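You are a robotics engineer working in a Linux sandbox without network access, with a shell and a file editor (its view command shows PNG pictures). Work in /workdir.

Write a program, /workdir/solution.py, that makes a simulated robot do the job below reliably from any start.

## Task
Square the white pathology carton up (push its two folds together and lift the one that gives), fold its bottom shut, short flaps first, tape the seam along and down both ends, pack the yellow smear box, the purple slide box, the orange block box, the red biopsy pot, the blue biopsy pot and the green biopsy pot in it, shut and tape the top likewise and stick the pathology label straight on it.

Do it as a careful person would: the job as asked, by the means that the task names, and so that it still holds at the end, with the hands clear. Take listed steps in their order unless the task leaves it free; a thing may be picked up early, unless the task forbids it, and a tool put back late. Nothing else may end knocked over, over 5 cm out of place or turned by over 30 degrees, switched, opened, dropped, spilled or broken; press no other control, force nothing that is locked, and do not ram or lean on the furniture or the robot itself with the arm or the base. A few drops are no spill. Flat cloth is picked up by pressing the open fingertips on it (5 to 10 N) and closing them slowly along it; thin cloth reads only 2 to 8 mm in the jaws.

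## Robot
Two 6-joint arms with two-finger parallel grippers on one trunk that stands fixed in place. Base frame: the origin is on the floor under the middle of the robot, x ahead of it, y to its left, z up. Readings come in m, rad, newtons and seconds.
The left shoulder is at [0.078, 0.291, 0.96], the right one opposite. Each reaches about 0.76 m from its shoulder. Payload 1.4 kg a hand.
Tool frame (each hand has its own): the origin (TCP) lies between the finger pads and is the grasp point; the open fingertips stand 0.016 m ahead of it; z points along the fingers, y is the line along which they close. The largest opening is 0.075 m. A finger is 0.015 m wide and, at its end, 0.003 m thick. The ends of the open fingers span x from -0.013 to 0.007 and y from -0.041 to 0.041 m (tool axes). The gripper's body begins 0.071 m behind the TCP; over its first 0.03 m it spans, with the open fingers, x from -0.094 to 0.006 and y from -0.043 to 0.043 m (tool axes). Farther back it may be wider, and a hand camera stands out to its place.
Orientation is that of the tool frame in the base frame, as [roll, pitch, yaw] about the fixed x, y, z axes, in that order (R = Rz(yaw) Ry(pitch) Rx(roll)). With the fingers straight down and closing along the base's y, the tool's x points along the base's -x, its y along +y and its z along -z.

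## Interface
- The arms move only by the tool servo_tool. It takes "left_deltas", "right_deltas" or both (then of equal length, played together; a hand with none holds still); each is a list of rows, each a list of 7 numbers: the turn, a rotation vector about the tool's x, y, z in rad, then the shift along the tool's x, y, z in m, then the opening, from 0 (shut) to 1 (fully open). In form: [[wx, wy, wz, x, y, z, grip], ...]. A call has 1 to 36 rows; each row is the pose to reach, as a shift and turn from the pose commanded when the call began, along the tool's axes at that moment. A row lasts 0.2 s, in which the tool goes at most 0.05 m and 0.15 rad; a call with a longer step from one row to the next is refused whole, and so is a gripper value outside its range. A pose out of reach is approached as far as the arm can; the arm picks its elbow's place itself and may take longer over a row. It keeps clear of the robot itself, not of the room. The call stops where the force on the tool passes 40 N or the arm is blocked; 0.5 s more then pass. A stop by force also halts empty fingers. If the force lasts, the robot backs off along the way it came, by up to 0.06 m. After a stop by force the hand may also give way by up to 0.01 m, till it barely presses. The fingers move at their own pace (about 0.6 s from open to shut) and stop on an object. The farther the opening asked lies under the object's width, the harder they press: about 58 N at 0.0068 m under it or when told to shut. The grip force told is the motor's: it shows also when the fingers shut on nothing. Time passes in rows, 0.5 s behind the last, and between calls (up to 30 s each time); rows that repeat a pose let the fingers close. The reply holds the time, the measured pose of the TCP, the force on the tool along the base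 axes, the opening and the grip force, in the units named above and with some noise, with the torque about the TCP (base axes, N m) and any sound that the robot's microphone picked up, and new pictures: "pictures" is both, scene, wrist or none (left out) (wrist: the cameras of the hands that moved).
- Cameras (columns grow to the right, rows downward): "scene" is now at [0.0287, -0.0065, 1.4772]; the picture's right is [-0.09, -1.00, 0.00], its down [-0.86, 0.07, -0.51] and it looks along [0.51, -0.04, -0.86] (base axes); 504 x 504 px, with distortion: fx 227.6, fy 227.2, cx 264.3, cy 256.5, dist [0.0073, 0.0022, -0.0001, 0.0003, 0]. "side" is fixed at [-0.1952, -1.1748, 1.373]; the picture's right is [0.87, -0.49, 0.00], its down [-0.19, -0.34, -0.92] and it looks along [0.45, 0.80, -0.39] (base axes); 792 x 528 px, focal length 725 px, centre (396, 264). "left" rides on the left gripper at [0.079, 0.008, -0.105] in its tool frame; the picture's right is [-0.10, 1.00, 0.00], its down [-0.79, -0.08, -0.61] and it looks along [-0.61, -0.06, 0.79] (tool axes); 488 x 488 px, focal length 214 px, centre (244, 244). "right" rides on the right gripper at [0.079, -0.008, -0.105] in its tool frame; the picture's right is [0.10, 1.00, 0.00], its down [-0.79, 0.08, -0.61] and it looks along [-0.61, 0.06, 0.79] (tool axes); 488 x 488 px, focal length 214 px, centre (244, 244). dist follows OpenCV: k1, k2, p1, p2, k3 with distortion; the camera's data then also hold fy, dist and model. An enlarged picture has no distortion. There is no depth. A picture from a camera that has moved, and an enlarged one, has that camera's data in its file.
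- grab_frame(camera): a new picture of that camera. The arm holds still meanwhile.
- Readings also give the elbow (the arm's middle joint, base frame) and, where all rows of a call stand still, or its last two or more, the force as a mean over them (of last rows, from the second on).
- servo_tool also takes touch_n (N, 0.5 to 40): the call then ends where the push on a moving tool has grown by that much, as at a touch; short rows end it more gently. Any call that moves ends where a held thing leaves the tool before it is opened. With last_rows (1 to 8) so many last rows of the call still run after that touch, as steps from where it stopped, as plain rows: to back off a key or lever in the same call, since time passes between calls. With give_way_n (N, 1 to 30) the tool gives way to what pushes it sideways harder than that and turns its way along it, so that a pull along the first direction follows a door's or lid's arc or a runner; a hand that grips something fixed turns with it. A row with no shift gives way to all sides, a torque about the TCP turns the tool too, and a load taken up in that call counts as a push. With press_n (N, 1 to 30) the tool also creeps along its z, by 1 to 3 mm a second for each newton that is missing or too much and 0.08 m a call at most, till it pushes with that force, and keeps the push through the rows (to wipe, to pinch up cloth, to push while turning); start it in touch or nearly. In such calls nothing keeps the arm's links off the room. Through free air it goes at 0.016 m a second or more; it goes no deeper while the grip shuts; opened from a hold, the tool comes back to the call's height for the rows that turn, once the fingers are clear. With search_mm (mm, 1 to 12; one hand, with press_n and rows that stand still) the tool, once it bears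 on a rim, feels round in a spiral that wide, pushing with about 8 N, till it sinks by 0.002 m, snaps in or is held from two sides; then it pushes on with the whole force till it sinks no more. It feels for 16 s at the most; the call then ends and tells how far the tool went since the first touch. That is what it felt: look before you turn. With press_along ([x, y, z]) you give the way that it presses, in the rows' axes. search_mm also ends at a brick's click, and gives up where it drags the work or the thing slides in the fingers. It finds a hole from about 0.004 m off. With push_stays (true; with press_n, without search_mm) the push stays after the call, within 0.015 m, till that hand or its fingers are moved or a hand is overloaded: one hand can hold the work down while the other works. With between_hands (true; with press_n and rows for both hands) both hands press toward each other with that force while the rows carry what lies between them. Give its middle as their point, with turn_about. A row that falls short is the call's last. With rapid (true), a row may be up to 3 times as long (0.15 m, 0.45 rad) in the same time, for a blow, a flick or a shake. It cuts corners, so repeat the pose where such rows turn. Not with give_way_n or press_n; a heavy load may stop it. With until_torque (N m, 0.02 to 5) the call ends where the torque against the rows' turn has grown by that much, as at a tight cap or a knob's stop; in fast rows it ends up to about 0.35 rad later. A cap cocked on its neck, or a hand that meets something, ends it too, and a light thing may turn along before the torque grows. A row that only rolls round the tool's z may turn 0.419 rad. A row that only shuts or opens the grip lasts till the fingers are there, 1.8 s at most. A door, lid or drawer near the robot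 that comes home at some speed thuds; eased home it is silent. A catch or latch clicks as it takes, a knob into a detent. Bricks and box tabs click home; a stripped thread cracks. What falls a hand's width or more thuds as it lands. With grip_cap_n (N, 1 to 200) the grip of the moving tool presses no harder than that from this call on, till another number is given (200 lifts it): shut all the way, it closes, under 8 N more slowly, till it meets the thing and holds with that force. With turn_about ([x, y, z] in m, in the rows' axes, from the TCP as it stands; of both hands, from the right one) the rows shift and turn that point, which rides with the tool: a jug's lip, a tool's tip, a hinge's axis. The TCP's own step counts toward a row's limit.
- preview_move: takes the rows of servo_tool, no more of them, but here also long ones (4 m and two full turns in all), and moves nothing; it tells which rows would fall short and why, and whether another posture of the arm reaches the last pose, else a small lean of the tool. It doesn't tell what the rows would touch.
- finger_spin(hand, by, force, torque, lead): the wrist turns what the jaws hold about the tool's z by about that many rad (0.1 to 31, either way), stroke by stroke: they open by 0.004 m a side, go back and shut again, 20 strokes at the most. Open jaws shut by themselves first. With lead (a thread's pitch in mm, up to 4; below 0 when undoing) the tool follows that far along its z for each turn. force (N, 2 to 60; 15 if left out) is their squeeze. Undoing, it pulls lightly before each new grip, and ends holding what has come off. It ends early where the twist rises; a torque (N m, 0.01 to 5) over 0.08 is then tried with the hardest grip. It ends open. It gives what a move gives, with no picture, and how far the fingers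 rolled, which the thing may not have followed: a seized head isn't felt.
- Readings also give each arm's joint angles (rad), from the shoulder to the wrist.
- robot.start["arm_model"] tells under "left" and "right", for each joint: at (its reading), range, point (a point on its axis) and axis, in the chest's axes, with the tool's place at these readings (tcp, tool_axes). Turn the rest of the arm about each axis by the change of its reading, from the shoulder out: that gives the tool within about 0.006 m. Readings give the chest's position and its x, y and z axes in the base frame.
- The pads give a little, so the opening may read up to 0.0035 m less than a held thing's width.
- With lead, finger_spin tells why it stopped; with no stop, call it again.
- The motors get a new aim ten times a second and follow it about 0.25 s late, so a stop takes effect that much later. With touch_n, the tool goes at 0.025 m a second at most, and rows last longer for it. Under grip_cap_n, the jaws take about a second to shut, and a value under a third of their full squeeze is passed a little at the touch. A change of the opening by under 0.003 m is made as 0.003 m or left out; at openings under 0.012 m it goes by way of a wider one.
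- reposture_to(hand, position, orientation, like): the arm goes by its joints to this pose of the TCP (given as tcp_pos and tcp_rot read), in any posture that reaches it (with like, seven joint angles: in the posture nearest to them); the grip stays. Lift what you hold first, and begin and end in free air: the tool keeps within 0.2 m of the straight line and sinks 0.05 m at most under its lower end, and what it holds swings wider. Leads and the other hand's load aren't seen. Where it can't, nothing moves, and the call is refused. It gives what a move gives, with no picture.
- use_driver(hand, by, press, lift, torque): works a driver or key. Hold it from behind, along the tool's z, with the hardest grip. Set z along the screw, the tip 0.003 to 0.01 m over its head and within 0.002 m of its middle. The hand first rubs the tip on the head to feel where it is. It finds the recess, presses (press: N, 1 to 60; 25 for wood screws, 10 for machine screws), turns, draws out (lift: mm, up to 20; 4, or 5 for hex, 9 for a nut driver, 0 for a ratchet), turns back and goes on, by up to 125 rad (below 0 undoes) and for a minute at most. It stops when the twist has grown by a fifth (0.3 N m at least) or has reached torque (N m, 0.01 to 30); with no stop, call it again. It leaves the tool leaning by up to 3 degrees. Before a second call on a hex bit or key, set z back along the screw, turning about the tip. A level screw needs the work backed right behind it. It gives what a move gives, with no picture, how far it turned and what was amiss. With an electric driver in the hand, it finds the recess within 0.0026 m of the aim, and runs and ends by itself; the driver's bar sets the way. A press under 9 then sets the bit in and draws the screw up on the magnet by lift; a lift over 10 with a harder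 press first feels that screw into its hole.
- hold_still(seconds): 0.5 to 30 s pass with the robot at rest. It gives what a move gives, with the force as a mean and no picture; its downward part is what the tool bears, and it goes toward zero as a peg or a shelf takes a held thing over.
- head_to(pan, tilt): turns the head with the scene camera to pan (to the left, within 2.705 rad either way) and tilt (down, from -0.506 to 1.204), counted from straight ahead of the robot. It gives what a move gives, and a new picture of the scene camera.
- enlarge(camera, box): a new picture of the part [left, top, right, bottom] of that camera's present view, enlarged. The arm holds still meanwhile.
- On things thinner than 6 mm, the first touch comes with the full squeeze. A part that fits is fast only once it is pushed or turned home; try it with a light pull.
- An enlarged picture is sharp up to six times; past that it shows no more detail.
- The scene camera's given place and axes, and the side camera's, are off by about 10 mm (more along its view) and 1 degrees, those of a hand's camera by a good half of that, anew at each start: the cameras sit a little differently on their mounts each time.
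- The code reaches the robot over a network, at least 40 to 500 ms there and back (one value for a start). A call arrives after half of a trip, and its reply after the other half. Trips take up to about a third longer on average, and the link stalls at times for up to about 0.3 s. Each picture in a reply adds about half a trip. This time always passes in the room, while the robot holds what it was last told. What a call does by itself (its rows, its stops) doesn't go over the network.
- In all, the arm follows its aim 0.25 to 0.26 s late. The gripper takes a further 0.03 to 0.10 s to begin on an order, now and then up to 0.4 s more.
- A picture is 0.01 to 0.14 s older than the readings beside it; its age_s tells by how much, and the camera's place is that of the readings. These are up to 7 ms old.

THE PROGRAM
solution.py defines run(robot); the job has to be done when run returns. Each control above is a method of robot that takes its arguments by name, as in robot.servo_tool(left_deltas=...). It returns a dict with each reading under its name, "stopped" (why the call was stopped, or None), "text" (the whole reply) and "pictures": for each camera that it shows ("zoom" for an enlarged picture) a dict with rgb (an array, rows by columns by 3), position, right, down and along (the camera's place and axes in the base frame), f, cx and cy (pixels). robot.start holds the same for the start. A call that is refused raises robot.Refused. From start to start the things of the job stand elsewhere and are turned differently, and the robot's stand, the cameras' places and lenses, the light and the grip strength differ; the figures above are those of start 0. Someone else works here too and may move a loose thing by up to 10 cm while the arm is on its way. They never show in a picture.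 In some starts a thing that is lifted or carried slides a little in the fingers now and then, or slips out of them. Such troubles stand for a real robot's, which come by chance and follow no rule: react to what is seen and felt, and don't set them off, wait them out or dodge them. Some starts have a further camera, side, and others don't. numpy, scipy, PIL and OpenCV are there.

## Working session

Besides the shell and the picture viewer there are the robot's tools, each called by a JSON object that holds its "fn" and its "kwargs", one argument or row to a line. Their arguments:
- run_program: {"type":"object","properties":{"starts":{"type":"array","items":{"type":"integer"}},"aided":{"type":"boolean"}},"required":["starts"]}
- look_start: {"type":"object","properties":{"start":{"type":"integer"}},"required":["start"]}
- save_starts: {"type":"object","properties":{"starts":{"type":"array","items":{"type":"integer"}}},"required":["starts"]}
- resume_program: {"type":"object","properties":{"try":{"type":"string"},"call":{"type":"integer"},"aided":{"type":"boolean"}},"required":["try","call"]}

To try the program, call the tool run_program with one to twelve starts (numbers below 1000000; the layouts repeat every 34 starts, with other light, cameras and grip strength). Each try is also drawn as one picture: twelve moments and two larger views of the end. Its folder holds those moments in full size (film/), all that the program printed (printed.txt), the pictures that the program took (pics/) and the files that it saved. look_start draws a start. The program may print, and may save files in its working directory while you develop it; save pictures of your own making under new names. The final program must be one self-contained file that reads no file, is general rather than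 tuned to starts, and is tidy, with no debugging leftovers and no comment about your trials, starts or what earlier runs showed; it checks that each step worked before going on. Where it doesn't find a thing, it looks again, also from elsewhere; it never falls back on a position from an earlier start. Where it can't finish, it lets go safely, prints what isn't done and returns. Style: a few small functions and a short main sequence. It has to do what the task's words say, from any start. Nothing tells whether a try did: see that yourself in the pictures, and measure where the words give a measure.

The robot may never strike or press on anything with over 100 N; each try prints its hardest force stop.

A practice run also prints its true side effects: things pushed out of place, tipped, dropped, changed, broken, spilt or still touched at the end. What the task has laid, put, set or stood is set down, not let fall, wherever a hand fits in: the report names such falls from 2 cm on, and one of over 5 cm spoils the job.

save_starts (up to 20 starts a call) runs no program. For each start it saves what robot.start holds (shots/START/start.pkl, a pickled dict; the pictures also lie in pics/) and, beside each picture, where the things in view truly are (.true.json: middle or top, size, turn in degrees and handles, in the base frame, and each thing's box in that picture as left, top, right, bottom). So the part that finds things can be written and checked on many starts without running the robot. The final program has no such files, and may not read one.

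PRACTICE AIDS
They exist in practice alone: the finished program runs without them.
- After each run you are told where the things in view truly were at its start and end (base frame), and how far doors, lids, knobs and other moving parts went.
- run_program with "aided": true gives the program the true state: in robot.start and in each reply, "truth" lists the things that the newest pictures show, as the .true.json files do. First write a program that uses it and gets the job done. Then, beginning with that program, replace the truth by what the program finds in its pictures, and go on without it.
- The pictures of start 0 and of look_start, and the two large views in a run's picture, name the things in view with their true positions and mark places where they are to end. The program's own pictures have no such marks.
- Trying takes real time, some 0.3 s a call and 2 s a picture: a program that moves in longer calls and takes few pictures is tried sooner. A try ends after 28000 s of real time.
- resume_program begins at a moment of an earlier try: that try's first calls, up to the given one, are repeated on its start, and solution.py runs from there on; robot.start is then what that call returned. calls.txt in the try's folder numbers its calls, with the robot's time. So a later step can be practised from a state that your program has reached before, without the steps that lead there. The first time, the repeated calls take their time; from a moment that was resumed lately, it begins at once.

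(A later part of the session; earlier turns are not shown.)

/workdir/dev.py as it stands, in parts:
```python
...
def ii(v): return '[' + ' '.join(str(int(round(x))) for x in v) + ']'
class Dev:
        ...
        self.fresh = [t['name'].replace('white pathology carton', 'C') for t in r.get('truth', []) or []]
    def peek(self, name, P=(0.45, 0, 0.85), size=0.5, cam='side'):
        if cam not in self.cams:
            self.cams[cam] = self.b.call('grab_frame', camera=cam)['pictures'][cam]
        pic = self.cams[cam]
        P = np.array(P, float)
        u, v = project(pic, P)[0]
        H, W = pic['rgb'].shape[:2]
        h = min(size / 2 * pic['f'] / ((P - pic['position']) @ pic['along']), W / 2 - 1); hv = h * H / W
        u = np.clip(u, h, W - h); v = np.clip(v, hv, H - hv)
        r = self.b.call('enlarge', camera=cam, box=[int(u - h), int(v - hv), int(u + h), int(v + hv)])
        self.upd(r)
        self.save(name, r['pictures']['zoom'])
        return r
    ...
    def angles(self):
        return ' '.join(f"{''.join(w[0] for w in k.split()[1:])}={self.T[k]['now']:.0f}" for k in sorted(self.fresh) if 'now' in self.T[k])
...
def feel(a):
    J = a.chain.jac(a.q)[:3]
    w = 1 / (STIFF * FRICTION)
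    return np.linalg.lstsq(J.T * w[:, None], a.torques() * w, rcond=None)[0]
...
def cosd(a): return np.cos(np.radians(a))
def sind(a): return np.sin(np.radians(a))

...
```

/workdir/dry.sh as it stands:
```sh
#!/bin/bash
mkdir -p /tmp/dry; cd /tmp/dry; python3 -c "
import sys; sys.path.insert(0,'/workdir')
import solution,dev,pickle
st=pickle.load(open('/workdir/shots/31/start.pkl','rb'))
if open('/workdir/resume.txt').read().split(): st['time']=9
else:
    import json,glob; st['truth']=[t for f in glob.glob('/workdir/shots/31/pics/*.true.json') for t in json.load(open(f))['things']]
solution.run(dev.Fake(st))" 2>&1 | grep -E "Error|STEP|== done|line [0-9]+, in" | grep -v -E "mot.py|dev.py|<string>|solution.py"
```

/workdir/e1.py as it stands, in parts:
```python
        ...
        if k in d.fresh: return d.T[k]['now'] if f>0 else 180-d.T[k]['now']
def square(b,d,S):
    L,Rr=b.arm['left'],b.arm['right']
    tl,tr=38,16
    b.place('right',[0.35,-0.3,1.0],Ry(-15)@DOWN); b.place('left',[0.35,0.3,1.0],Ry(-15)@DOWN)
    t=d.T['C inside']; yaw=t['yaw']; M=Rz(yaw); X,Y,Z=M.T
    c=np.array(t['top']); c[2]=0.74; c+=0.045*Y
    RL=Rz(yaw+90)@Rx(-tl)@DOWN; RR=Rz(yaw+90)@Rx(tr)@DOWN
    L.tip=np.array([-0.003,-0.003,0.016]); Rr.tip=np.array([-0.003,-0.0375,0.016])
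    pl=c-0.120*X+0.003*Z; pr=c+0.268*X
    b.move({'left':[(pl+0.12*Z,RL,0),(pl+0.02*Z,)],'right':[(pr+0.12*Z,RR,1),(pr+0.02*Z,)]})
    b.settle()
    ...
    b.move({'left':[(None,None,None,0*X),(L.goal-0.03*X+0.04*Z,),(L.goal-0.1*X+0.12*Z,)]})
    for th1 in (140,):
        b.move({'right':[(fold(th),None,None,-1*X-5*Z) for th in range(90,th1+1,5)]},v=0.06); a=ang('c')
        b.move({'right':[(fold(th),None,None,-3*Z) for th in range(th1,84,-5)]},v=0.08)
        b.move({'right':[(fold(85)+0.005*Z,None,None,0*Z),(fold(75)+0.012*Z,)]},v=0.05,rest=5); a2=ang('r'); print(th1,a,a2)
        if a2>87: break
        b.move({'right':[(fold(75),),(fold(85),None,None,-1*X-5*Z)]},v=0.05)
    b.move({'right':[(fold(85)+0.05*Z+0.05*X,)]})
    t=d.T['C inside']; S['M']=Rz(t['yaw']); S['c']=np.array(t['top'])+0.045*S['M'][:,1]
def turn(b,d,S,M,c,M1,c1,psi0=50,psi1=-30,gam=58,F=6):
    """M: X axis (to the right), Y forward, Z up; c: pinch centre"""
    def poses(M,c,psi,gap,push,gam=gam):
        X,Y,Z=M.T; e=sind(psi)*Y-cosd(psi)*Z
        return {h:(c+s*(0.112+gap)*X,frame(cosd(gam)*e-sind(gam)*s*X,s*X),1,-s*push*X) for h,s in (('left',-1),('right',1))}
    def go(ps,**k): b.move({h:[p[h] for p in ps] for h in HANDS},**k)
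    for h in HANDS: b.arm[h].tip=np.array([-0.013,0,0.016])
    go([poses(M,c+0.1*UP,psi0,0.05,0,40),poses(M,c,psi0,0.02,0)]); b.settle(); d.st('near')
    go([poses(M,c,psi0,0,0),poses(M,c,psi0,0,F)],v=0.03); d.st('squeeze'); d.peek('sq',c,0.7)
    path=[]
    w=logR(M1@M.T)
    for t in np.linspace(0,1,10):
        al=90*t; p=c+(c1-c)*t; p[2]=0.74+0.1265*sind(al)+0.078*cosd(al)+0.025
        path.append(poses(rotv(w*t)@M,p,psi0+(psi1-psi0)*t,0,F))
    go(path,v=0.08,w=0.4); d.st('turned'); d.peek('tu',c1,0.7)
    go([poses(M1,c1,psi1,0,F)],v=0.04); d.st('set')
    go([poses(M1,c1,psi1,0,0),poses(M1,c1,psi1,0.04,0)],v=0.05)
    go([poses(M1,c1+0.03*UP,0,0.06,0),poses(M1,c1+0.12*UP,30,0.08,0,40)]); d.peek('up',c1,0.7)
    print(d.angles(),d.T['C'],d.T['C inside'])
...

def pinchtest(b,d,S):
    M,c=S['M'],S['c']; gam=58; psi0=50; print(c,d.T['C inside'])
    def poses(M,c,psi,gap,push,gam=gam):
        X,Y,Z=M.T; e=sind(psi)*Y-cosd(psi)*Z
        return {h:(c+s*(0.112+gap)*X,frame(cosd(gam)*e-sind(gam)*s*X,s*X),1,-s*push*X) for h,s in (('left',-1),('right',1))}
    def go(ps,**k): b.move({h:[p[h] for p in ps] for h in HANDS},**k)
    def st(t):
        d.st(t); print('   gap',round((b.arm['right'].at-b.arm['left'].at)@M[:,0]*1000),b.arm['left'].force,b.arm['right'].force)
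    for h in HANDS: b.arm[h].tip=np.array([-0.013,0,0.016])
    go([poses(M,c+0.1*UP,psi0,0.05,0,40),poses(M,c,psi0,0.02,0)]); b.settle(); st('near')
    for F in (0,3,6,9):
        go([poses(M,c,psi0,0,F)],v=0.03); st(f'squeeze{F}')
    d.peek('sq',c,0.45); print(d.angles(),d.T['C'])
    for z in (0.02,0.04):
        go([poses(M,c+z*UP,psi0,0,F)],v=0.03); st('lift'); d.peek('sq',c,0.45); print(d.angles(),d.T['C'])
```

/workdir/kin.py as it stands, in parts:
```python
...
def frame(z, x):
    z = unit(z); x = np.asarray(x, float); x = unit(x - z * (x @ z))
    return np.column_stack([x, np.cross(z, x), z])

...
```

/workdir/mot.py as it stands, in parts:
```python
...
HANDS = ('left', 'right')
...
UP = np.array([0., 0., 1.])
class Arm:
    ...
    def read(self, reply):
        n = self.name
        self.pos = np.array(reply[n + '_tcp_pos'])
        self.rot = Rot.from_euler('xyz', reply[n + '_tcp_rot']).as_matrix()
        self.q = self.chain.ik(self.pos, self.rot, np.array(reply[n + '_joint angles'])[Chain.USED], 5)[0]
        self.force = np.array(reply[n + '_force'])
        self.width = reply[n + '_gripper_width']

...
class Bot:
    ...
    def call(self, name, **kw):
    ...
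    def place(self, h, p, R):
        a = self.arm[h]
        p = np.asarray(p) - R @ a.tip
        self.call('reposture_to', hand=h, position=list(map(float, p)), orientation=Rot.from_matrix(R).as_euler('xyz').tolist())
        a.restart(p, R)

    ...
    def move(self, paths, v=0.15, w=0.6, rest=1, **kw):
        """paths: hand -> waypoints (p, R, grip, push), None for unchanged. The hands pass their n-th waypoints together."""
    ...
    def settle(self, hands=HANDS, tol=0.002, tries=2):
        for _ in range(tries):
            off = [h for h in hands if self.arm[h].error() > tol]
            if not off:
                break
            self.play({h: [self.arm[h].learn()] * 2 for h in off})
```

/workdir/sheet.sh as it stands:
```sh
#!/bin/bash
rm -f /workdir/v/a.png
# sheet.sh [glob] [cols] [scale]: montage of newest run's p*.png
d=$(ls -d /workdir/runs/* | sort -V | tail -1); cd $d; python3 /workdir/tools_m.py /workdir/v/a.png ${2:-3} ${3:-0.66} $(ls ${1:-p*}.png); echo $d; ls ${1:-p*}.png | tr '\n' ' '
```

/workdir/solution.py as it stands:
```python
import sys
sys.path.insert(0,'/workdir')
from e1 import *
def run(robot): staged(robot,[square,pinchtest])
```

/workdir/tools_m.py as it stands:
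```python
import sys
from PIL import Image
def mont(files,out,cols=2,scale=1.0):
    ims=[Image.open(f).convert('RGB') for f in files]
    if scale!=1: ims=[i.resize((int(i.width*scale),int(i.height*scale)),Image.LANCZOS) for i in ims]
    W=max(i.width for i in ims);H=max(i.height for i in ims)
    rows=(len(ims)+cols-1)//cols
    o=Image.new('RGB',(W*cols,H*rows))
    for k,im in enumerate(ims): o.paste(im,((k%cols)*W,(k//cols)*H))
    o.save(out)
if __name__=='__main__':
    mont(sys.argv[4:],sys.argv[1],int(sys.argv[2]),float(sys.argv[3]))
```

{"fn": "resume_program", "kwargs": {
  "try": "runs/021_start31",
  "call": 27,
  "aided": true
}}

```text
start 31: the program ran to its end; ended at 75 s after 12 calls; force stops 0; side effects: lab carton right is still touched; lab carton left is still touched; picture: runs/024_start31/film.png
truly, at the start (base frame, m): white pathology carton middle [0.418, -0.034, 0.742], turned -77.0 degrees; yellow smear box middle [0.347, 0.215, 0.755], turned 24.0 degrees; white pathology carton inside top [0.375, -0.044, 0.818], turned -77.0 degrees; purple slide box middle [0.283, 0.373, 0.759], turned 25.0 degrees; orange block box middle [0.315, 0.294, 0.761], turned 18.0 degrees; red biopsy pot middle [0.371, 0.408, 0.765], turned 22.0 degrees; blue biopsy pot middle [0.403, 0.33, 0.765], turned 22.0 degrees; green biopsy pot middle [0.435, 0.251, 0.765], turned 22.0 degrees; pathology label middle [0.34, -0.571, 0.815], turned -72.0 degrees; specimen tray middle [0.352, 0.309, 0.746], turned 22.0 degrees; white pathology carton left bottom flap middle [0.328, -0.019, 0.748], turned to 0.0 degrees (shut 90.0, open 0.0); white pathology carton front bottom flap middle [0.332, -0.054, 0.742], turned to 0.0 degrees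 (shut 90.0, open 0.0); white pathology carton left wall middle [0.41, 0.0, 0.748], turned to 2.0 degrees (shut 90.0, open 0.0); white pathology carton back bottom flap middle [0.366, -0.2, 0.751], turned to 0.0 degrees (shut 90.0, open 0.0); white pathology carton back wall middle [0.453, -0.18, 0.751], turned to 178.0 degrees (shut 90.0, open 0.0); white pathology carton left top flap middle [0.493, 0.02, 0.748], turned to 0.0 degrees (shut 90.0, open 0.0)
truly, at the end (base frame, m): white pathology carton middle [0.428, -0.028, 0.742], turned -79.0 degrees; yellow smear box middle [0.347, 0.215, 0.755], turned 24.0 degrees; purple slide box middle [0.283, 0.373, 0.759], turned 25.0 degrees; orange block box middle [0.315, 0.294, 0.761], turned 18.0 degrees; red biopsy pot middle [0.371, 0.408, 0.765], turned 22.0 degrees; blue biopsy pot middle [0.403, 0.33, 0.765], turned 22.0 degrees; green biopsy pot middle [0.435, 0.251, 0.765], turned 22.0 degrees; pathology label middle [0.34, -0.571, 0.815], turned -72.0 degrees; white pathology carton left wall middle [0.407, 0.08, 0.819], turned to 88.8 degrees (shut 90.0, open 0.0); white pathology carton right wall middle [0.45, -0.139, 0.819], turned to 88.7 degrees (shut 90.0, open 0.0); white pathology carton left top flap middle [0.491, 0.096, 0.819], turned to 0.0 degrees (shut 90.0, open 0.0); white pathology carton right bottom flap middle [0.366, -0.155, 0.818], turned to -0.0 degrees (shut 90.0, open 0.0); white pathology carton left bottom flap middle [0.324, 0.064, 0.819], turned to 0.0 degrees (shut 90.0, open 0.0); white pathology carton right top flap middle [0.533, -0.123, 0.818], turned to -0.0 degrees (shut 90.0, open 0.0); white pathology carton back wall middle [0.429, -0.031, 0.895], turned to 91.3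 degrees (shut 90.0, open 0.0); white pathology carton back bottom flap middle [0.342, -0.048, 0.895], turned to 0.0 degrees (shut 90.0, open 0.0)
truly, parts that move: white pathology carton left bottom flap turns from 90 (shut) to 0 (open) degrees: 0 at the start, 0 to 0 on the way, 0 at the end; white pathology carton front bottom flap turns from 90 (shut) to 0 (open) degrees: 0 at the start, 0 to 0 on the way, 0 at the end; white pathology carton left wall turns from 90 (shut) to 0 (open) degrees: 2 at the start, 2 to 88.8 on the way, 88.8 at the end; white pathology carton back bottom flap turns from 90 (shut) to 0 (open) degrees: 0 at the start, 0 to 0 on the way, 0 at the end; white pathology carton back wall turns from 90 (shut) to 0 (open) degrees: 178 at the start, 91.3 to 178 on the way, 91.3 at the end; white pathology carton left top flap turns from 90 (shut) to 0 (open) degrees: 0 at the start, 0 to 0 on the way, 0 at the end; white pathology carton right wall turns from 90 (shut) to 0 (open) degrees: 86.3 at the start, 86.2 to 88.7 on the way, 88.7 at the end; white pathology carton right bottom flap turns from 90 (shut) to 0 (open) degrees: -0 at the start, -0 to -0 on the way, -0 at the end
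[ 0.43  -0.03   0.818] {'name': 'white pathology carton inside', 'top': [0.386, -0.039, 0.818], 'size': [0.208, 0.138], 'yaw': -79.0}
near | l [406 100 819] e[1 1 1] r[0 0 1] F[-1 0 0] | r [454 -160 818] e[-2 0 0] r[0 0 0] F[1 1 0] 
   gap 265 [ 1.3 -0.3  2.8] [-6.7  2.8  4.1]
squeeze0 | l [410 81 821] e[1 1 3] r[0 0 0] F[1 -1 -1] | r [452 -142 818] e[0 -2 0] r[0 0 0] F[1 1 -1] 
   gap 227 [-2.9  3.8  4.2] [ 6.1 -2.5 -4.9]
squeeze3 | l [409 75 822] e[0 -4 4] r[0 -1 0] F[-2 0 2] | r [448 -135 818] e[-4 5 0] r[0 0 1] F[-2 0 1] 
   gap 214 [-2.9  2.4  6. ] [ 2.7 -1.2 -4.5]
squeeze6 | l [408 74 822] e[-1 -6 4] r[0 -1 -1] F[-1 -2 2] | r [447 -133 818] e[-5 7 0] r[1 0 1] F[-3 2 2] 
   gap 211 [-3.4  5.   4.2] [ 5.1 -4.3 -4. ]
squeeze9 | l [407 72 822] e[-2 -7 4] r[0 0 -1] F[-1 -5 2] | r [446 -133 819] e[-5 8 1] r[1 0 1] F[-3 5 1] 
   gap 209 [-3.4  6.4  3. ] [ 4.5 -5.5 -5.5]
bbf=0 bw=92 lbf=0 ltf=0 lw=88 rbf=-0 rtf=-0 rw=88 {'name': 'white pathology carton', 'centre': [0.43, -0.027, 0.742], 'size': [0.22, 0.101, 0.004], 'yaw': -78.0, 'tilt': 0, 'foot_top_z': [0.74, 0.744]}
lift | l [408 72 842] e[-1 -7 4] r[-1 -1 -1] F[-1 -5 2] | r [448 -133 838] e[-4 8 0] r[1 0 1] F[-4 5 2] 
   gap 209 [ 2.8  3.9 -8.9] [ 0.1 -3.5 -6.4]
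bbf=0 bw=91 lbf=0 ltf=0 lw=89 rbf=-0 rtf=-0 rw=89 {'name': 'white pathology carton', 'centre': [0.429, -0.028, 0.742], 'size': [0.22, 0.101, 0.004], 'yaw': -79.0, 'tilt': 0, 'foot_top_z': [0.74, 0.743]}
lift | l [408 72 862] e[-1 -7 4] r[-1 -1 -1] F[-1 -5 1] | r [448 -133 859] e[-4 8 1] r[1 0 1] F[-4 5 1] 
   gap 209 [-1.8  7.2 -4.9] [ 0.9 -3.9 -5.6]
bbf=0 bw=91 lbf=0 ltf=0 lw=89 rbf=-0 rtf=-0 rw=89 {'name': 'white pathology carton', 'centre': [0.428, -0.028, 0.742], 'size': [0.22, 0.101, 0.004], 'yaw': -79.0, 'tilt': 0, 'foot_top_z': [0.74, 0.743]}
== done pinchtest call 39 t 74.1
```

```bash
cd /workdir; ./sheet.sh "p*_[stu][qup]" 3 0.6
```

```text
/workdir/runs/024_start31
p00_sq.png p01_sq.png p02_sq.png 
```

View /workdir/v/a.png

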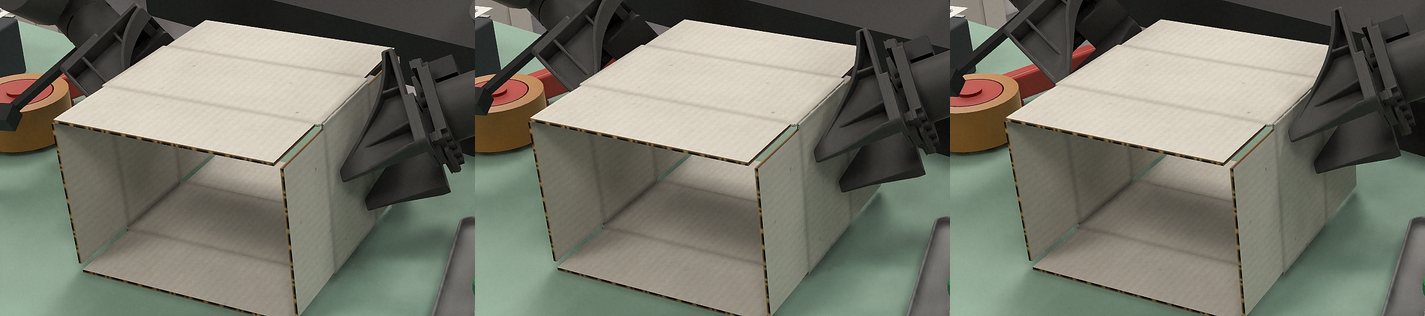

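```bash
cd /workdir; python3 - <<'E'
s=open('e1.py').read()
i=s.index("    for h in HANDS: b.arm[h].tip=np.array([-0.013,0,0.016])\n    go([poses(M,c+0.1*UP,psi0,0.05,0,40),poses(M,c,psi0,0.02,0)]); b.settle(); st('near')")
s=s[:i]+'''    for h in HANDS: b.arm[h].tip=np.array([0,0,0.016])
    go([poses(M,c+0.1*UP,psi0,0.05,0,40),poses(M,c,psi0,0.02,0)]); b.settle()
    go([poses(M,c,psi0,0,0)],v=0.03)
    for F in (8,11,14,18):
        go([poses(M,c,psi0,0,F)],v=0.03)
        go([poses(M,c+0.02*UP,psi0,0,F)],v=0.02); st(f'lift{F}'); d.peek('sq',c,0.45); print(d.angles(),d.T['C']['centre'],d.T['C']['tilt'])
        go([poses(M,c,psi0,0,F)],v=0.03)
'''
open('e1.py','w').write(s)
E
./dry.sh
```

```text
== done pinchtest call 45 t 55.2
```

{"fn": "resume_program", "kwargs": {
  "try": "runs/021_start31",
  "call": 27,
  "aided": true
}}

```text
start 31: the program ran to its end; ended at 89 s after 20 calls; force stops 0; side effects: lab carton right is still touched; lab carton is still touched; picture: runs/025_start31/film.png
truly, at the start (base frame, m): white pathology carton middle [0.418, -0.034, 0.742], turned -77.0 degrees; yellow smear box middle [0.347, 0.215, 0.755], turned 24.0 degrees; white pathology carton inside top [0.375, -0.044, 0.818], turned -77.0 degrees; purple slide box middle [0.283, 0.373, 0.759], turned 25.0 degrees; orange block box middle [0.315, 0.294, 0.761], turned 18.0 degrees; red biopsy pot middle [0.371, 0.408, 0.765], turned 22.0 degrees; blue biopsy pot middle [0.403, 0.33, 0.765], turned 22.0 degrees; green biopsy pot middle [0.435, 0.251, 0.765], turned 22.0 degrees; pathology label middle [0.34, -0.571, 0.815], turned -72.0 degrees; specimen tray middle [0.352, 0.309, 0.746], turned 22.0 degrees; white pathology carton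 left bottom flap middle [0.328, -0.019, 0.748], turned to 0.0 degrees (shut 90.0, open 0.0); white pathology carton front bottom flap middle [0.332, -0.054, 0.742], turned to 0.0 degrees (shut 90.0, open 0.0); white pathology carton left wall middle [0.41, 0.0, 0.748], turned to 2.0 degrees (shut 90.0, open 0.0); white pathology carton back bottom flap middle [0.366, -0.2, 0.751], turned to 0.0 degrees (shut 90.0, open 0.0); white pathology carton back wall middle [0.453, -0.18, 0.751], turned to 178.0 degrees (shut 90.0, open 0.0); white pathology carton left top flap middle [0.493, 0.02, 0.748], turned to 0.0 degrees (shut 90.0, open 0.0)
truly, at the end (base frame, m): white pathology carton middle [0.43, -0.031, 0.742], turned -82.0 degrees; yellow smear box middle [0.347, 0.215, 0.755], turned 24.0 degrees; purple slide box middle [0.283, 0.373, 0.759], turned 25.0 degrees; orange block box middle [0.315, 0.294, 0.761], turned 18.0 degrees; red biopsy pot middle [0.371, 0.408, 0.765], turned 22.0 degrees; blue biopsy pot middle [0.403, 0.33, 0.765], turned 22.0 degrees; green biopsy pot middle [0.435, 0.251, 0.765], turned 22.0 degrees; pathology label middle [0.34, -0.571, 0.815], turned -72.0 degrees; white pathology carton right wall middle [0.446, -0.138, 0.819], turned to 92.5 degrees (shut 90.0, open 0.0); white pathology carton left wall middle [0.413, 0.083, 0.819], turned to 92.5 degrees (shut 90.0, open 0.0); white pathology carton left bottom flap middle [0.329, 0.07, 0.819], turned to 0.0 degrees (shut 90.0, open 0.0); white pathology carton right bottom flap middle [0.362, -0.151, 0.819], turned to -0.0 degrees (shut 90.0, open 0.0); white pathology carton right top flap middle [0.53, -0.126, 0.819], turned to -0.0 degrees (shut 90.0, open 0.0); white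 pathology carton left top flap middle [0.497, 0.095, 0.819], turned to 0.0 degrees (shut 90.0, open 0.0); white pathology carton back wall middle [0.429, -0.025, 0.896], turned to 87.5 degrees (shut 90.0, open 0.0); white pathology carton back bottom flap middle [0.341, -0.038, 0.896], turned to 0.0 degrees (shut 90.0, open 0.0)
truly, parts that move: white pathology carton left bottom flap turns from 90 (shut) to 0 (open) degrees: 0 at the start, 0 to 0 on the way, 0 at the end; white pathology carton front bottom flap turns from 90 (shut) to 0 (open) degrees: 0 at the start, 0 to 0 on the way, 0 at the end; white pathology carton left wall turns from 90 (shut) to 0 (open) degrees: 2 at the start, 2 to 92.5 on the way, 92.5 at the end; white pathology carton back bottom flap turns from 90 (shut) to 0 (open) degrees: 0 at the start, 0 to 0 on the way, 0 at the end; white pathology carton back wall turns from 90 (shut) to 0 (open) degrees: 178 at the start, 87.5 to 178 on the way, 87.5 at the end; white pathology carton left top flap turns from 90 (shut) to 0 (open) degrees: 0 at the start, 0 to 0 on the way, 0 at the end; white pathology carton right wall turns from 90 (shut) to 0 (open) degrees: 86.3 at the start, 85.1 to 92.5 on the way, 92.5 at the end; white pathology carton right bottom flap turns from 90 (shut) to 0 (open) degrees: -0 at the start, -0 to -0 on the way, -0 at the end
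[ 0.43  -0.03   0.818] {'name': 'white pathology carton inside', 'top': [0.386, -0.039, 0.818], 'size': [0.208, 0.138], 'yaw': -79.0}
lift8 | l [407 78 837] e[-2 -1 -1] r[0 0 0] F[0 -7 1] | r [453 -138 843] e[2 2 5] r[0 -1 0] F[-3 7 0] 
   gap 221 [ 2.7  5.3 -8.1] [ 1.4 -5.6 -5.5]
bbf=0 bw=90 lbf=0 ltf=0 lw=90 rbf=-0 rtf=-0 rw=90 [0.429, -0.03, 0.742] 0
lift11 | l [406 78 834] e[-3 -1 -4] r[0 0 -1] F[0 -9 1] | r [453 -137 844] e[1 4 6] r[0 -1 1] F[-4 9 0] 
   gap 220 [ 2.2  8.8 -8.8] [ 0.6 -7.7 -4.5]
bbf=0 bw=89 lbf=0 ltf=0 lw=91 rbf=-0 rtf=-0 rw=91 [0.428, -0.031, 0.742] 0
lift14 | l [405 77 833] e[-3 -2 -5] r[0 1 -1] F[0 -11 2] | r [452 -136 844] e[1 5 6] r[1 -2 1] F[-5 11 1] 
   gap 218 [  2.   11.4 -10.2] [ 0.8 -9.9 -6.1]
bbf=0 bw=88 lbf=0 ltf=0 lw=92 rbf=-0 rtf=-0 rw=92 [0.429, -0.032, 0.742] 0
lift18 | l [405 77 833] e[-3 -3 -5] r[0 1 -1] F[0 -15 3] | r [451 -134 842] e[-1 6 4] r[0 -1 2] F[-5 15 1] 
   gap 215 [  1.7  14.4 -10.5] [  2.7 -12.6  -5.5]
bbf=0 bw=88 lbf=0 ltf=0 lw=92 rbf=-0 rtf=-0 rw=92 [0.43, -0.033, 0.742] 0
== done pinchtest call 47 t 88.5
```

```bash
cd /workdir; python3 - <<'E'
s=open('e1.py').read()
i=s.index("def pinchtest")
s=s[:i]+'''def pinchtest(b,d,S):
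    M,c=S['M'],S['c']+0.03*UP; X,Y,Z=M.T
    for h in HANDS: b.arm[h].tip=np.array([0,0,0.016])
    def go(ps,**k): b.move({h:[p[h] for p in ps] for h in HANDS},**k)
    for name,psi,gam,roll,g in [('camin',20,50,1,1),('camin',30,68,1,1),('roll0 shut',30,68,0,0),('roll0 shut',20,50,0,0)]:
        def poses(c,gap,push):
            e=sind(psi)*Y-cosd(psi)*Z; n=-cosd(psi)*Y-sind(psi)*Z
            return {h:(c+s*(0.112+gap)*X,frame(cosd(gam)*e-sind(gam)*s*X,-s*X if roll else n),g,-s*push*X) for h,s in (('left',-1),('right',1))}
        go([poses(c+0.06*UP,0.04,0),poses(c,0.02,0)]); b.settle(); go([poses(c,0,0),poses(c,0,10)],v=0.03)
        go([poses(c+0.02*UP,0,10)],v=0.02); d.st(f'{name} {gam}'); d.peek('sq',c,0.5); print(d.angles(),d.T['C']['centre'],d.T['C']['tilt'])
        go([poses(c,0,10),poses(c,0,0),poses(c,0.03,0),poses(c+0.06*UP,0.04,0)],v=0.05)
'''
open('e1.py','w').write(s)
E
./dry.sh
```

```text
== done pinchtest call 47 t 55.2
```

{"fn": "resume_program", "kwargs": {
  "try": "runs/021_start31",
  "call": 27,
  "aided": true
}}

```text
start 31: the program ran to its end; ended at 116 s after 27 calls; force stops 0; side effects: none; picture: runs/026_start31/film.png
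truly, at the start (base frame, m): white pathology carton middle [0.418, -0.034, 0.742], turned -77.0 degrees; yellow smear box middle [0.347, 0.215, 0.755], turned 24.0 degrees; white pathology carton inside top [0.375, -0.044, 0.818], turned -77.0 degrees; purple slide box middle [0.283, 0.373, 0.759], turned 25.0 degrees; orange block box middle [0.315, 0.294, 0.761], turned 18.0 degrees; red biopsy pot middle [0.371, 0.408, 0.765], turned 22.0 degrees; blue biopsy pot middle [0.403, 0.33, 0.765], turned 22.0 degrees; green biopsy pot middle [0.435, 0.251, 0.765], turned 22.0 degrees; pathology label middle [0.34, -0.571, 0.815], turned -72.0 degrees; specimen tray middle [0.352, 0.309, 0.746], turned 22.0 degrees; white pathology carton left bottom flap middle [0.328, -0.019, 0.748], turned to 0.0 degrees (shut 90.0, open 0.0); white pathology carton front bottom flap middle [0.332, -0.054, 0.742], turned to 0.0 degrees (shut 90.0, open 0.0); white pathology carton left wall middle [0.41, 0.0, 0.748], turned to 2.0 degrees (shut 90.0, open 0.0); white pathology carton back bottom flap middle [0.366, -0.2, 0.751], turned to 0.0 degrees (shut 90.0, open 0.0); white pathology carton back wall middle [0.453, -0.18, 0.751], turned to 178.0 degrees (shut 90.0, open 0.0); white pathology carton left top flap middle [0.493, 0.02, 0.748], turned to 0.0 degrees (shut 90.0, open 0.0)
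truly, at the end (base frame, m): white pathology carton middle [0.432, 0.059, 0.742], turned -75.0 degrees; yellow smear box middle [0.347, 0.215, 0.755], turned 24.0 degrees; white pathology carton inside top [0.389, 0.048, 0.818], turned -75.0 degrees; purple slide box middle [0.283, 0.373, 0.759], turned 25.0 degrees; orange block box middle [0.315, 0.294, 0.761], turned 18.0 degrees; red biopsy pot middle [0.371, 0.408, 0.765], turned 22.0 degrees; blue biopsy pot middle [0.403, 0.33, 0.765], turned 22.0 degrees; green biopsy pot middle [0.435, 0.251, 0.765], turned 22.0 degrees; pathology label middle [0.34, -0.571, 0.815], turned -72.0 degrees; white pathology carton left wall middle [0.414, 0.126, 0.807], turned to 55.6 degrees (shut 90.0, open 0.0); white pathology carton left bottom flap middle [0.332, 0.103, 0.806], turned to 1.2 degrees (shut 90.0, open 0.0); white pathology carton left top flap middle [0.496, 0.148, 0.807], turned to 0.0 degrees (shut 90.0, open 0.0); white pathology carton right wall middle [0.472, -0.089, 0.805], turned to 55.6 degrees (shut 90.0, open 0.0); white pathology carton right bottom flap middle [0.39, -0.111, 0.805], turned to 1.1 degrees (shut 90.0, open 0.0); white pathology carton back wall middle [0.454, -0.022, 0.869], turned to 124.4 degrees (shut 90.0, open 0.0); white pathology carton back bottom flap middle [0.368, -0.046, 0.87], turned to -0.7 degrees (shut 90.0, open 0.0)
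truly, parts that move: white pathology carton left bottom flap turns from 90 (shut) to 0 (open) degrees: 0 at the start, 0 to 1.2 on the way, 1.2 at the end; white pathology carton front bottom flap turns from 90 (shut) to 0 (open) degrees: 0 at the start, 0 to 0 on the way, 0 at the end; white pathology carton left wall turns from 90 (shut) to 0 (open) degrees: 2 at the start, 2 to 86.3 on the way, 55.6 at the end; white pathology carton back bottom flap turns from 90 (shut) to 0 (open) degrees: 0 at the start, -0.7 to 0 on the way, -0.7 at the end; white pathology carton back wall turns from 90 (shut) to 0 (open) degrees: 178 at the start, 93.7 to 178 on the way, 124.4 at the end; white pathology carton left top flap turns from 90 (shut) to 0 (open) degrees: 0 at the start, 0 to 0 on the way, 0 at the end; white pathology carton right wall turns from 90 (shut) to 0 (open) degrees: 86.3 at the start, 45 to 86.3 on the way, 55.6 at the end; white pathology carton right bottom flap turns from 90 (shut) to 0 (open) degrees: -0 at the start, -0 to 8.3 on the way, 1.1 at the end
camin 50 | l [405 62 883] e[-4 -18 15] r[-2 -4 -4] F[-1 -1 1] | r [437 -123 869] e[-14 18 1] r[2 2 2] F[-1 2 2] 
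bbf=0 bw=127 lbf=0 ltf=0 lw=53 rbf=-0 rtf=-0 rw=53 [0.422, -0.001, 0.779] 20
camin 68 | l [402 71 875] e[-7 -8 7] r[-1 -3 -3] F[2 -7 -1] | r [450 -135 871] e[-1 6 3] r[2 0 1] F[-2 7 0] 
bbf=-0 bw=110 lbf=0 ltf=0 lw=70 rbf=8 rtf=-0 rw=70 [0.437, 0.007, 0.748] 3
roll0 shut 68 | l [403 72 872] e[-5 -8 4] r[-1 -1 -2] F[1 -6 0] | r [444 -130 873] e[-7 11 5] r[2 3 1] F[-1 6 0] 
bbf=-1 bw=124 lbf=0 ltf=0 lw=56 rbf=1 rtf=-0 rw=56 [0.435, 0.031, 0.757] 8
roll0 shut 50 | l [407 56 883] e[-1 -23 15] r[-4 -2 -3] F[-1 2 3] | r [434 -118 873] e[-18 22 5] r[3 4 2] F[0 3 2] 
bbf=-1 bw=135 lbf=0 lw=45 rbf=1 rtf=-0 rw=45 [0.43, 0.029, 0.774] 17
== done pinchtest call 54 t 116.1
```

```bash
cd /workdir; ./sheet.sh "p*_[stu][qup]" 4 0.5
```

```text
/workdir/runs/026_start31
p00_sq.png p01_sq.png p02_sq.png p03_sq.png 
```

View /workdir/v/a.png

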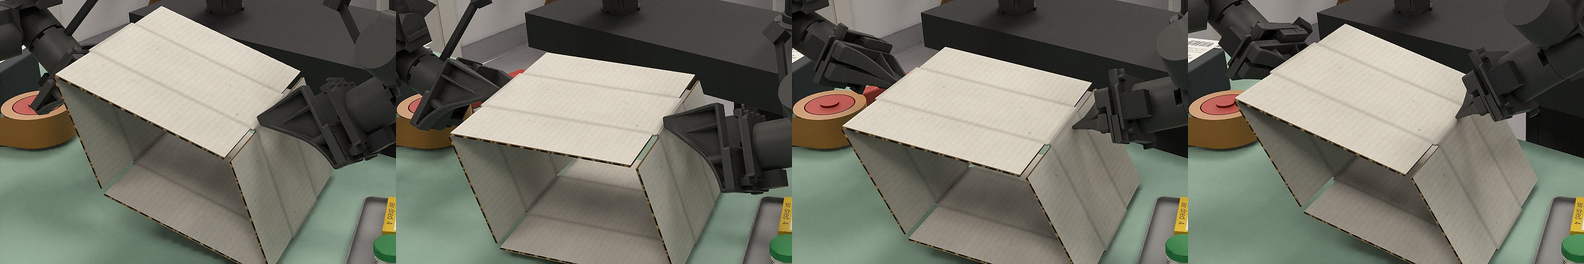

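```bash
cd /workdir
: > resume.txt; cat >> e1.py <<'E'
def fric(b,d,S):
    L,Rr=b.arm['left'],b.arm['right']
    b.place('right',[0.35,-0.3,1.0],Ry(-15)@DOWN); b.place('left',[0.35,0.3,1.0],Ry(-15)@DOWN)
    for a in (L,Rr): a.tip=np.array([0,0,0.016])
    pl=np.array([0.40,0.03,0.752]); y=np.array([0,1.,0])
    b.move({'left':[(pl+0.05*UP,Rx(-20)@DOWN,0),(pl,),(None,None,None,-14*UP)]})
    p=np.array([0.43,-0.2,0.7525])
    for name,R,g in [('vert shut',DOWN,0),('vert open',DOWN,1),('+x side down',Ry(-30)@DOWN,1),('-x side down',Rz(-60)@Ry(25)@DOWN,1),('outer face',Rx(30)@DOWN,0)]:
        b.move({'right':[(p+0.03*UP,R,g),(p,)]}); b.move({'right':[(None,None,None,-10*UP)]})
        out=[]
        for s in (1,-1):
            b.move({'right':[(p+s*0.05*y,)]},v=0.03); out.append(ii(feel(Rr)*10)+ii((Rr.at-Rr.goal)*1000))
        print(name,out); b.move({'right':[(Rr.at,None,None,0*UP),(p+0.03*UP,)]})
    d.peek('e',p,0.5); print(d.T['C'])
    b.move({'left':[(None,None,None,0*UP),(pl+0.1*UP+0.1*y,)]})
    p=np.array([0.42,-0.1,0.7525])
    b.move({'right':[(p+0.03*UP,DOWN,1),(p,)]}); b.move({'right':[(None,None,None,-8*UP)]}); b.move({'right':[(p+0.05*y,)]},v=0.03); d.st('drag',['right'])
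    d.peek('e',p,0.5); print(d.T['C'])
E
sed -i 's/\[square,pinchtest\]/[fric]/' solution.py; ./dry.sh
```

```text
== done fric call 34 t 0.0
```

{"fn": "run_program", "kwargs": {
  "starts": [31],
  "aided": true
}}

```text
start 31: the program ran to its end; ended at 90 s after 34 calls; force stops 0; side effects: lab carton back is still touched; lab carton left is still touched; picture: runs/027_start31/film.png
truly, at the start (base frame, m): white pathology carton middle [0.418, -0.034, 0.742], turned -77.0 degrees; yellow smear box middle [0.347, 0.215, 0.755], turned 24.0 degrees; white pathology carton inside top [0.375, -0.044, 0.818], turned -77.0 degrees; purple slide box middle [0.283, 0.373, 0.759], turned 25.0 degrees; orange block box middle [0.315, 0.294, 0.761], turned 18.0 degrees; red biopsy pot middle [0.371, 0.408, 0.765], turned 22.0 degrees; blue biopsy pot middle [0.403, 0.33, 0.765], turned 22.0 degrees; green biopsy pot middle [0.435, 0.251, 0.765], turned 22.0 degrees; pathology label middle [0.34, -0.571, 0.815], turned -72.0 degrees; specimen tray middle [0.352, 0.309, 0.746], turned 22.0 degrees; white pathology carton left bottom flap middle [0.328, -0.019, 0.748], turned to 0.0 degrees (shut 90.0, open 0.0); white pathology carton front bottom flap middle [0.332, -0.054, 0.742], turned to 0.0 degrees (shut 90.0, open 0.0); white pathology carton left wall middle [0.41, 0.0, 0.748], turned to 2.0 degrees (shut 90.0, open 0.0); white pathology carton back bottom flap middle [0.366, -0.2, 0.751], turned to 0.0 degrees (shut 90.0, open 0.0); white pathology carton back wall middle [0.453, -0.18, 0.751], turned to 178.0 degrees (shut 90.0, open 0.0); white pathology carton left top flap middle [0.493, 0.02, 0.748], turned to 0.0 degrees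 (shut 90.0, open 0.0)
truly, at the end (base frame, m): white pathology carton middle [0.424, -0.009, 0.742], turned -76.0 degrees; yellow smear box middle [0.347, 0.215, 0.755], turned 24.0 degrees; white pathology carton inside top [0.381, -0.019, 0.818], turned -76.0 degrees; purple slide box middle [0.283, 0.373, 0.759], turned 25.0 degrees; orange block box middle [0.315, 0.294, 0.761], turned 18.0 degrees; red biopsy pot middle [0.371, 0.408, 0.765], turned 22.0 degrees; blue biopsy pot middle [0.403, 0.33, 0.765], turned 22.0 degrees; green biopsy pot middle [0.435, 0.251, 0.765], turned 22.0 degrees; pathology label middle [0.34, -0.571, 0.815], turned -72.0 degrees; white pathology carton front bottom flap middle [0.338, -0.03, 0.742], turned to 0.0 degrees (shut 90.0, open 0.0); white pathology carton left wall middle [0.415, 0.026, 0.748], turned to 2.0 degrees (shut 90.0, open 0.0); white pathology carton back wall middle [0.46, -0.154, 0.751], turned to 178.0 degrees (shut 90.0, open 0.0); white pathology carton left bottom flap middle [0.333, 0.005, 0.748], turned to 0.0 degrees (shut 90.0, open 0.0); white pathology carton back bottom flap middle [0.374, -0.175, 0.751], turned to 0.5 degrees (shut 90.0, open 0.0); white pathology carton front top flap middle [0.51, 0.013, 0.742], turned to 0.0 degrees (shut 90.0, open 0.0); white pathology carton left top flap middle [0.498, 0.046, 0.748], turned to 0.0 degrees (shut 90.0, open 0.0)
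truly, parts that move: white pathology carton left bottom flap turns from 90 (shut) to 0 (open) degrees: 0 at the start, 0 to 0 on the way, 0 at the end; white pathology carton front bottom flap turns from 90 (shut) to 0 (open) degrees: 0 at the start, 0 to 0 on the way, 0 at the end; white pathology carton left wall turns from 90 (shut) to 0 (open) degrees: 2 at the start, 2 to 2 on the way, 2 at the end; white pathology carton back bottom flap turns from 90 (shut) to 0 (open) degrees: 0 at the start, 0 to 0.5 on the way, 0.5 at the end; white pathology carton back wall turns from 90 (shut) to 0 (open) degrees: 178 at the start, 178 to 178 on the way, 178 at the end; white pathology carton left top flap turns from 90 (shut) to 0 (open) degrees: 0 at the start, 0 to 0 on the way, 0 at the end; white pathology carton right top flap turns from 90 (shut) to 0 (open) degrees: -0 at the start, -0 to -0 on the way, -0 at the end; white pathology carton back top flap turns from 90 (shut) to 0 (open) degrees: 0 at the start, 0 to 0 on the way, 0 at the end
vert shut ['[-7 62 -103][-4 -37 0]', '[5 -73 -80][-2 40 -2]']
vert open ['[-6 72 -116][-6 -39 2]', '[17 -91 -96][-5 49 5]']
+x side down ['[34 78 -187][-14 -48 7]', '[58 -66 -183][-15 41 7]']
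-x side down ['[-12 86 -146][8 -33 -2]', '[4 -51 -66][0 15 -2]']
outer face ['[4 119 -178][-1 -47 -4]', '[1 -45 -53][-2 11 -5]']
{'name': 'white pathology carton', 'centre': [0.419, -0.035, 0.742], 'size': [0.22, 0.101, 0.004], 'yaw': -76.0, 'tilt': 0, 'foot_top_z': [0.74, 0.743]}
drag | r [419 -64 753] e[-1 -14 0] r[-2 1 0] F[0 2 -9] 
{'name': 'white pathology carton', 'centre': [0.424, -0.009, 0.742], 'size': [0.22, 0.101, 0.004], 'yaw': -76.0, 'tilt': 0, 'foot_top_z': [0.74, 0.743]}
== done fric call 34 t 89.4
```

```bash
cd /workdir; echo "runs/021_start31 square" > resume.txt; cat >> e1.py <<'E'
def pinchtest(b,d,S):
    M,c=S['M'],S['c']; X,Y,Z=M.T
    for h in HANDS: b.arm[h].tip=np.array([0,0,0.016])
    def go(ps,**k): b.move({h:[p[h] for p in ps] for h in HANDS},**k)
    psi=50
    for gam in (58,72):
        def poses(c,gap,push,gam=gam):
            e=sind(psi)*Y-cosd(psi)*Z
            return {h:(c+s*(0.112+gap)*X,frame(cosd(gam)*e-sind(gam)*s*X,s*X),1,-s*push*X) for h,s in (('left',-1),('right',1))}
        if gam==58: go([poses(c+0.1*UP,0.05,0,40)])
        go([poses(c,0.02,0)]); b.settle(); go([poses(c,0,0),poses(c,0,10)],v=0.03)
        d.peek('sq',c-0.11*X,0.25)
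        go([poses(c+0.03*UP,0,10)],v=0.15,rest=0); d.st(f'{gam}')
        for k in range(3):
            r=d.peek('sq',c-0.11*X if k==0 else c,0.25 if k==0 else 0.5); print(r['time'],d.angles(),d.T['C']['centre'],d.T['C']['tilt'],[d.T[k]['centre'] for k in d.fresh if 'wall' in k])
        go([poses(c,0,10),poses(c,0,0),poses(c,0.02,0)],v=0.05); psi=60
E
sed -i 's/\[fric\]/[square,pinchtest]/' solution.py; ./dry.sh
```

```text
  File "/workdir/e1.py", line 103, in pinchtest
  File "/workdir/e1.py", line 96, in go
    raise ValueError(f'{self.name} cannot reach {np.round(p, 3)} {np.round(q, 2)} {miss:.3f}')
ValueError: left cannot reach [0.397 0.113 0.821] [ 0.3   0.76  2.77 -1.54  0.85 -1.22] 0.041
```

```bash
cd /workdir; sed -i 's/for gam in (58,72):/for gam in (58,):/' e1.py; ./dry.sh
```

```text
== done pinchtest call 36 t 55.2
```

{"fn": "resume_program", "kwargs": {
  "try": "runs/021_start31",
  "call": 27,
  "aided": true
}}

```text
start 31: the program crashed; ended at 69 s after 8 calls; force stops 0; side effects: lab carton right is still touched; lab carton left is still touched; picture: runs/028_start31/film.png
truly, at the start (base frame, m): white pathology carton middle [0.418, -0.034, 0.742], turned -77.0 degrees; yellow smear box middle [0.347, 0.215, 0.755], turned 24.0 degrees; white pathology carton inside top [0.375, -0.044, 0.818], turned -77.0 degrees; purple slide box middle [0.283, 0.373, 0.759], turned 25.0 degrees; orange block box middle [0.315, 0.294, 0.761], turned 18.0 degrees; red biopsy pot middle [0.371, 0.408, 0.765], turned 22.0 degrees; blue biopsy pot middle [0.403, 0.33, 0.765], turned 22.0 degrees; green biopsy pot middle [0.435, 0.251, 0.765], turned 22.0 degrees; pathology label middle [0.34, -0.571, 0.815], turned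 -72.0 degrees; specimen tray middle [0.352, 0.309, 0.746], turned 22.0 degrees; white pathology carton left bottom flap middle [0.328, -0.019, 0.748], turned to 0.0 degrees (shut 90.0, open 0.0); white pathology carton front bottom flap middle [0.332, -0.054, 0.742], turned to 0.0 degrees (shut 90.0, open 0.0); white pathology carton left wall middle [0.41, 0.0, 0.748], turned to 2.0 degrees (shut 90.0, open 0.0); white pathology carton back bottom flap middle [0.366, -0.2, 0.751], turned to 0.0 degrees (shut 90.0, open 0.0); white pathology carton back wall middle [0.453, -0.18, 0.751], turned to 178.0 degrees (shut 90.0, open 0.0); white pathology carton left top flap middle [0.493, 0.02, 0.748], turned to 0.0 degrees (shut 90.0, open 0.0)
truly, at the end (base frame, m): white pathology carton middle [0.433, -0.033, 0.742], turned -80.0 degrees; yellow smear box middle [0.347, 0.215, 0.755], turned 24.0 degrees; purple slide box middle [0.283, 0.373, 0.759], turned 25.0 degrees; orange block box middle [0.315, 0.294, 0.761], turned 18.0 degrees; red biopsy pot middle [0.371, 0.408, 0.765], turned 22.0 degrees; blue biopsy pot middle [0.403, 0.33, 0.765], turned 22.0 degrees; green biopsy pot middle [0.435, 0.251, 0.765], turned 22.0 degrees; pathology label middle [0.34, -0.571, 0.815], turned -72.0 degrees; white pathology carton left wall middle [0.414, 0.08, 0.819], turned to 92.1 degrees (shut 90.0, open 0.0); white pathology carton right wall middle [0.451, -0.141, 0.819], turned to 92.1 degrees (shut 90.0, open 0.0); white pathology carton left bottom flap middle [0.33, 0.066, 0.819], turned to 0.0 degrees (shut 90.0, open 0.0); white pathology carton right bottom flap middle [0.368, -0.155, 0.819], turned to -0.0 degrees (shut 90.0, open 0.0); white pathology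 carton left top flap middle [0.498, 0.094, 0.819], turned to 0.0 degrees (shut 90.0, open 0.0); white pathology carton right top flap middle [0.535, -0.126, 0.819], turned to -0.0 degrees (shut 90.0, open 0.0); white pathology carton back wall middle [0.432, -0.027, 0.895], turned to 87.9 degrees (shut 90.0, open 0.0); white pathology carton back bottom flap middle [0.345, -0.042, 0.895], turned to 0.0 degrees (shut 90.0, open 0.0)
truly, parts that move: white pathology carton left bottom flap turns from 90 (shut) to 0 (open) degrees: 0 at the start, 0 to 0 on the way, 0 at the end; white pathology carton front bottom flap turns from 90 (shut) to 0 (open) degrees: 0 at the start, 0 to 0 on the way, 0 at the end; white pathology carton left wall turns from 90 (shut) to 0 (open) degrees: 2 at the start, 2 to 92.1 on the way, 92.1 at the end; white pathology carton back bottom flap turns from 90 (shut) to 0 (open) degrees: 0 at the start, 0 to 0 on the way, 0 at the end; white pathology carton back wall turns from 90 (shut) to 0 (open) degrees: 178 at the start, 87.9 to 178 on the way, 87.9 at the end; white pathology carton left top flap turns from 90 (shut) to 0 (open) degrees: 0 at the start, 0 to 0 on the way, 0 at the end; white pathology carton right wall turns from 90 (shut) to 0 (open) degrees: 86.3 at the start, 86.3 to 92.1 on the way, 92.1 at the end; white pathology carton right bottom flap turns from 90 (shut) to 0 (open) degrees: -0 at the start, -0 to -0 on the way, -0 at the end
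58 | l [411 78 852] e[2 -2 4] r[0 -1 0] F[0 -8 1] | r [457 -138 857] e[5 3 9] r[0 -3 0] F[-5 8 0] 
Traceback (most recent call last):
  File "solution.py", line 4, in run
    def run(robot): staged(robot,[square,pinchtest])
                    ~~~~~~^^^^^^^^^^^^^^^^^^^^^^^^^^
  File "/workdir/dev.py", line 69, in staged
    f(b, d, S)
    ~^^^^^^^^^
  File "/workdir/e1.py", line 107, in pinchtest
    r=d.peek('sq',c-0.11*X if k==0 else c,0.25 if k==0 else 0.5); print(r['time'],d.angles(),d.T['C']['centre'],d.T['C']['tilt'],[d.T[k]['centre'] for k in d.fresh if 'wall' in k])
                                                                        ~^^^^^^^^
KeyError: 'time'
```

```bash
cd /workdir; ./sheet.sh "p0[01]_sq" 2 0.9
```

```text
/workdir/runs/028_start31
p00_sq.png p01_sq.png 
```

View /workdir/v/a.png

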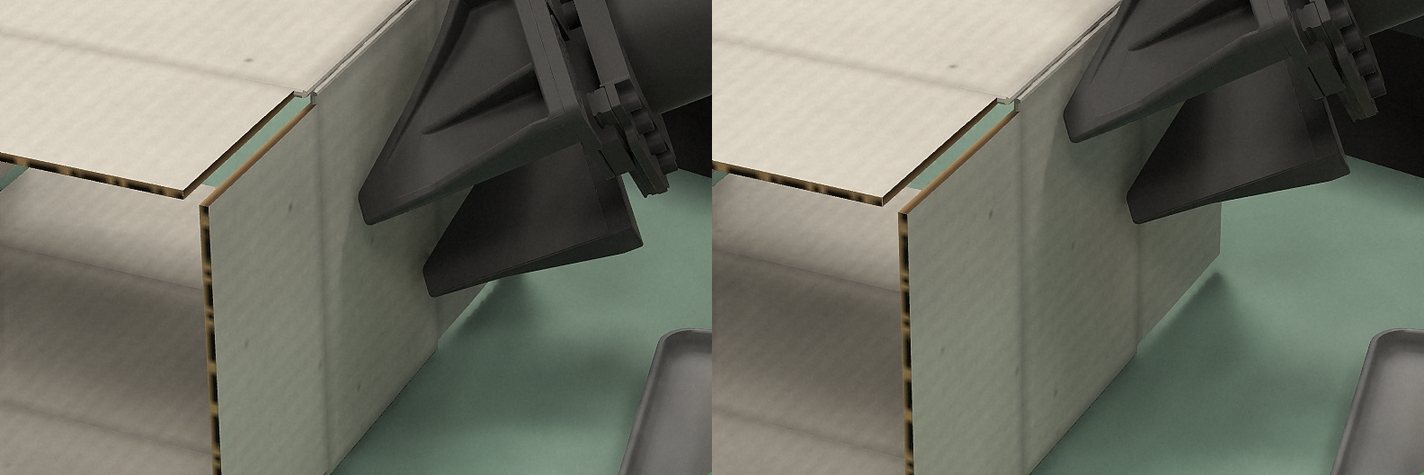

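```bash
cd /workdir; : > resume.txt; sed -i "s/print(r\['time'\],d.angles()/print(d.angles()/; s/for k in range(3):/for k in range(1,2):/" e1.py; python3 - <<'E'
s=open('/workdir/e1.py').read()
s=s.replace("""        go([poses(c,0,10),poses(c,0,0),poses(c,0.02,0)],v=0.05); psi=60
""","""        go([poses(c,0,10),poses(c,0,0),poses(c,0.02,0)],v=0.05); psi=45
""").replace("for gam in (58,):","for gam in (58,66):")
s=s.replace("    t=d.T['C inside']; S['M']=Rz(t['yaw']); S['c']=np.array(t['top'])+0.045*S['M'][:,1]","    t=d.T['C']; S['M']=Rz(t['yaw']); S['c']=np.array(t['centre'])+0.076*UP")
s=s.replace("def square(b,d,S):\n","def square(b,d,S):\n    if 'side' not in d.cams: b.call('head_to',pan=0,tilt=1.0); d.cam='scene'\n")
open('/workdir/e1.py','w').write(s)
s=open('/workdir/dev.py').read()
s=s.replace("size=0.5, cam='side'):\n","size=0.5, cam=None):\n        cam = cam or getattr(self, 'cam', 'side')\n")
open('/workdir/dev.py','w').write(s)
E
python3 - <<'E'
import pickle
for s in range(34):
    st=pickle.load(open(f'/workdir/shots/{s}/start.pkl','rb'))
    print(s,'side' in st['pictures'],end='; ')
E
```

```text
0 True; 1 True; 2 True; 3 True; 4 True; 5 True; 6 True; 7 True; 8 True; 9 True; 10 True; 11 True; 12 True; 13 True; 14 True; 15 True; 16 True; 17 True; 18 True; 19 True; 20 True; 21 True; 22 True; 23 True; 24 True; 25 True; 26 True; 27 True; 28 True; 29 True; 30 True; 31 True; 32 True; 33 True; 
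```

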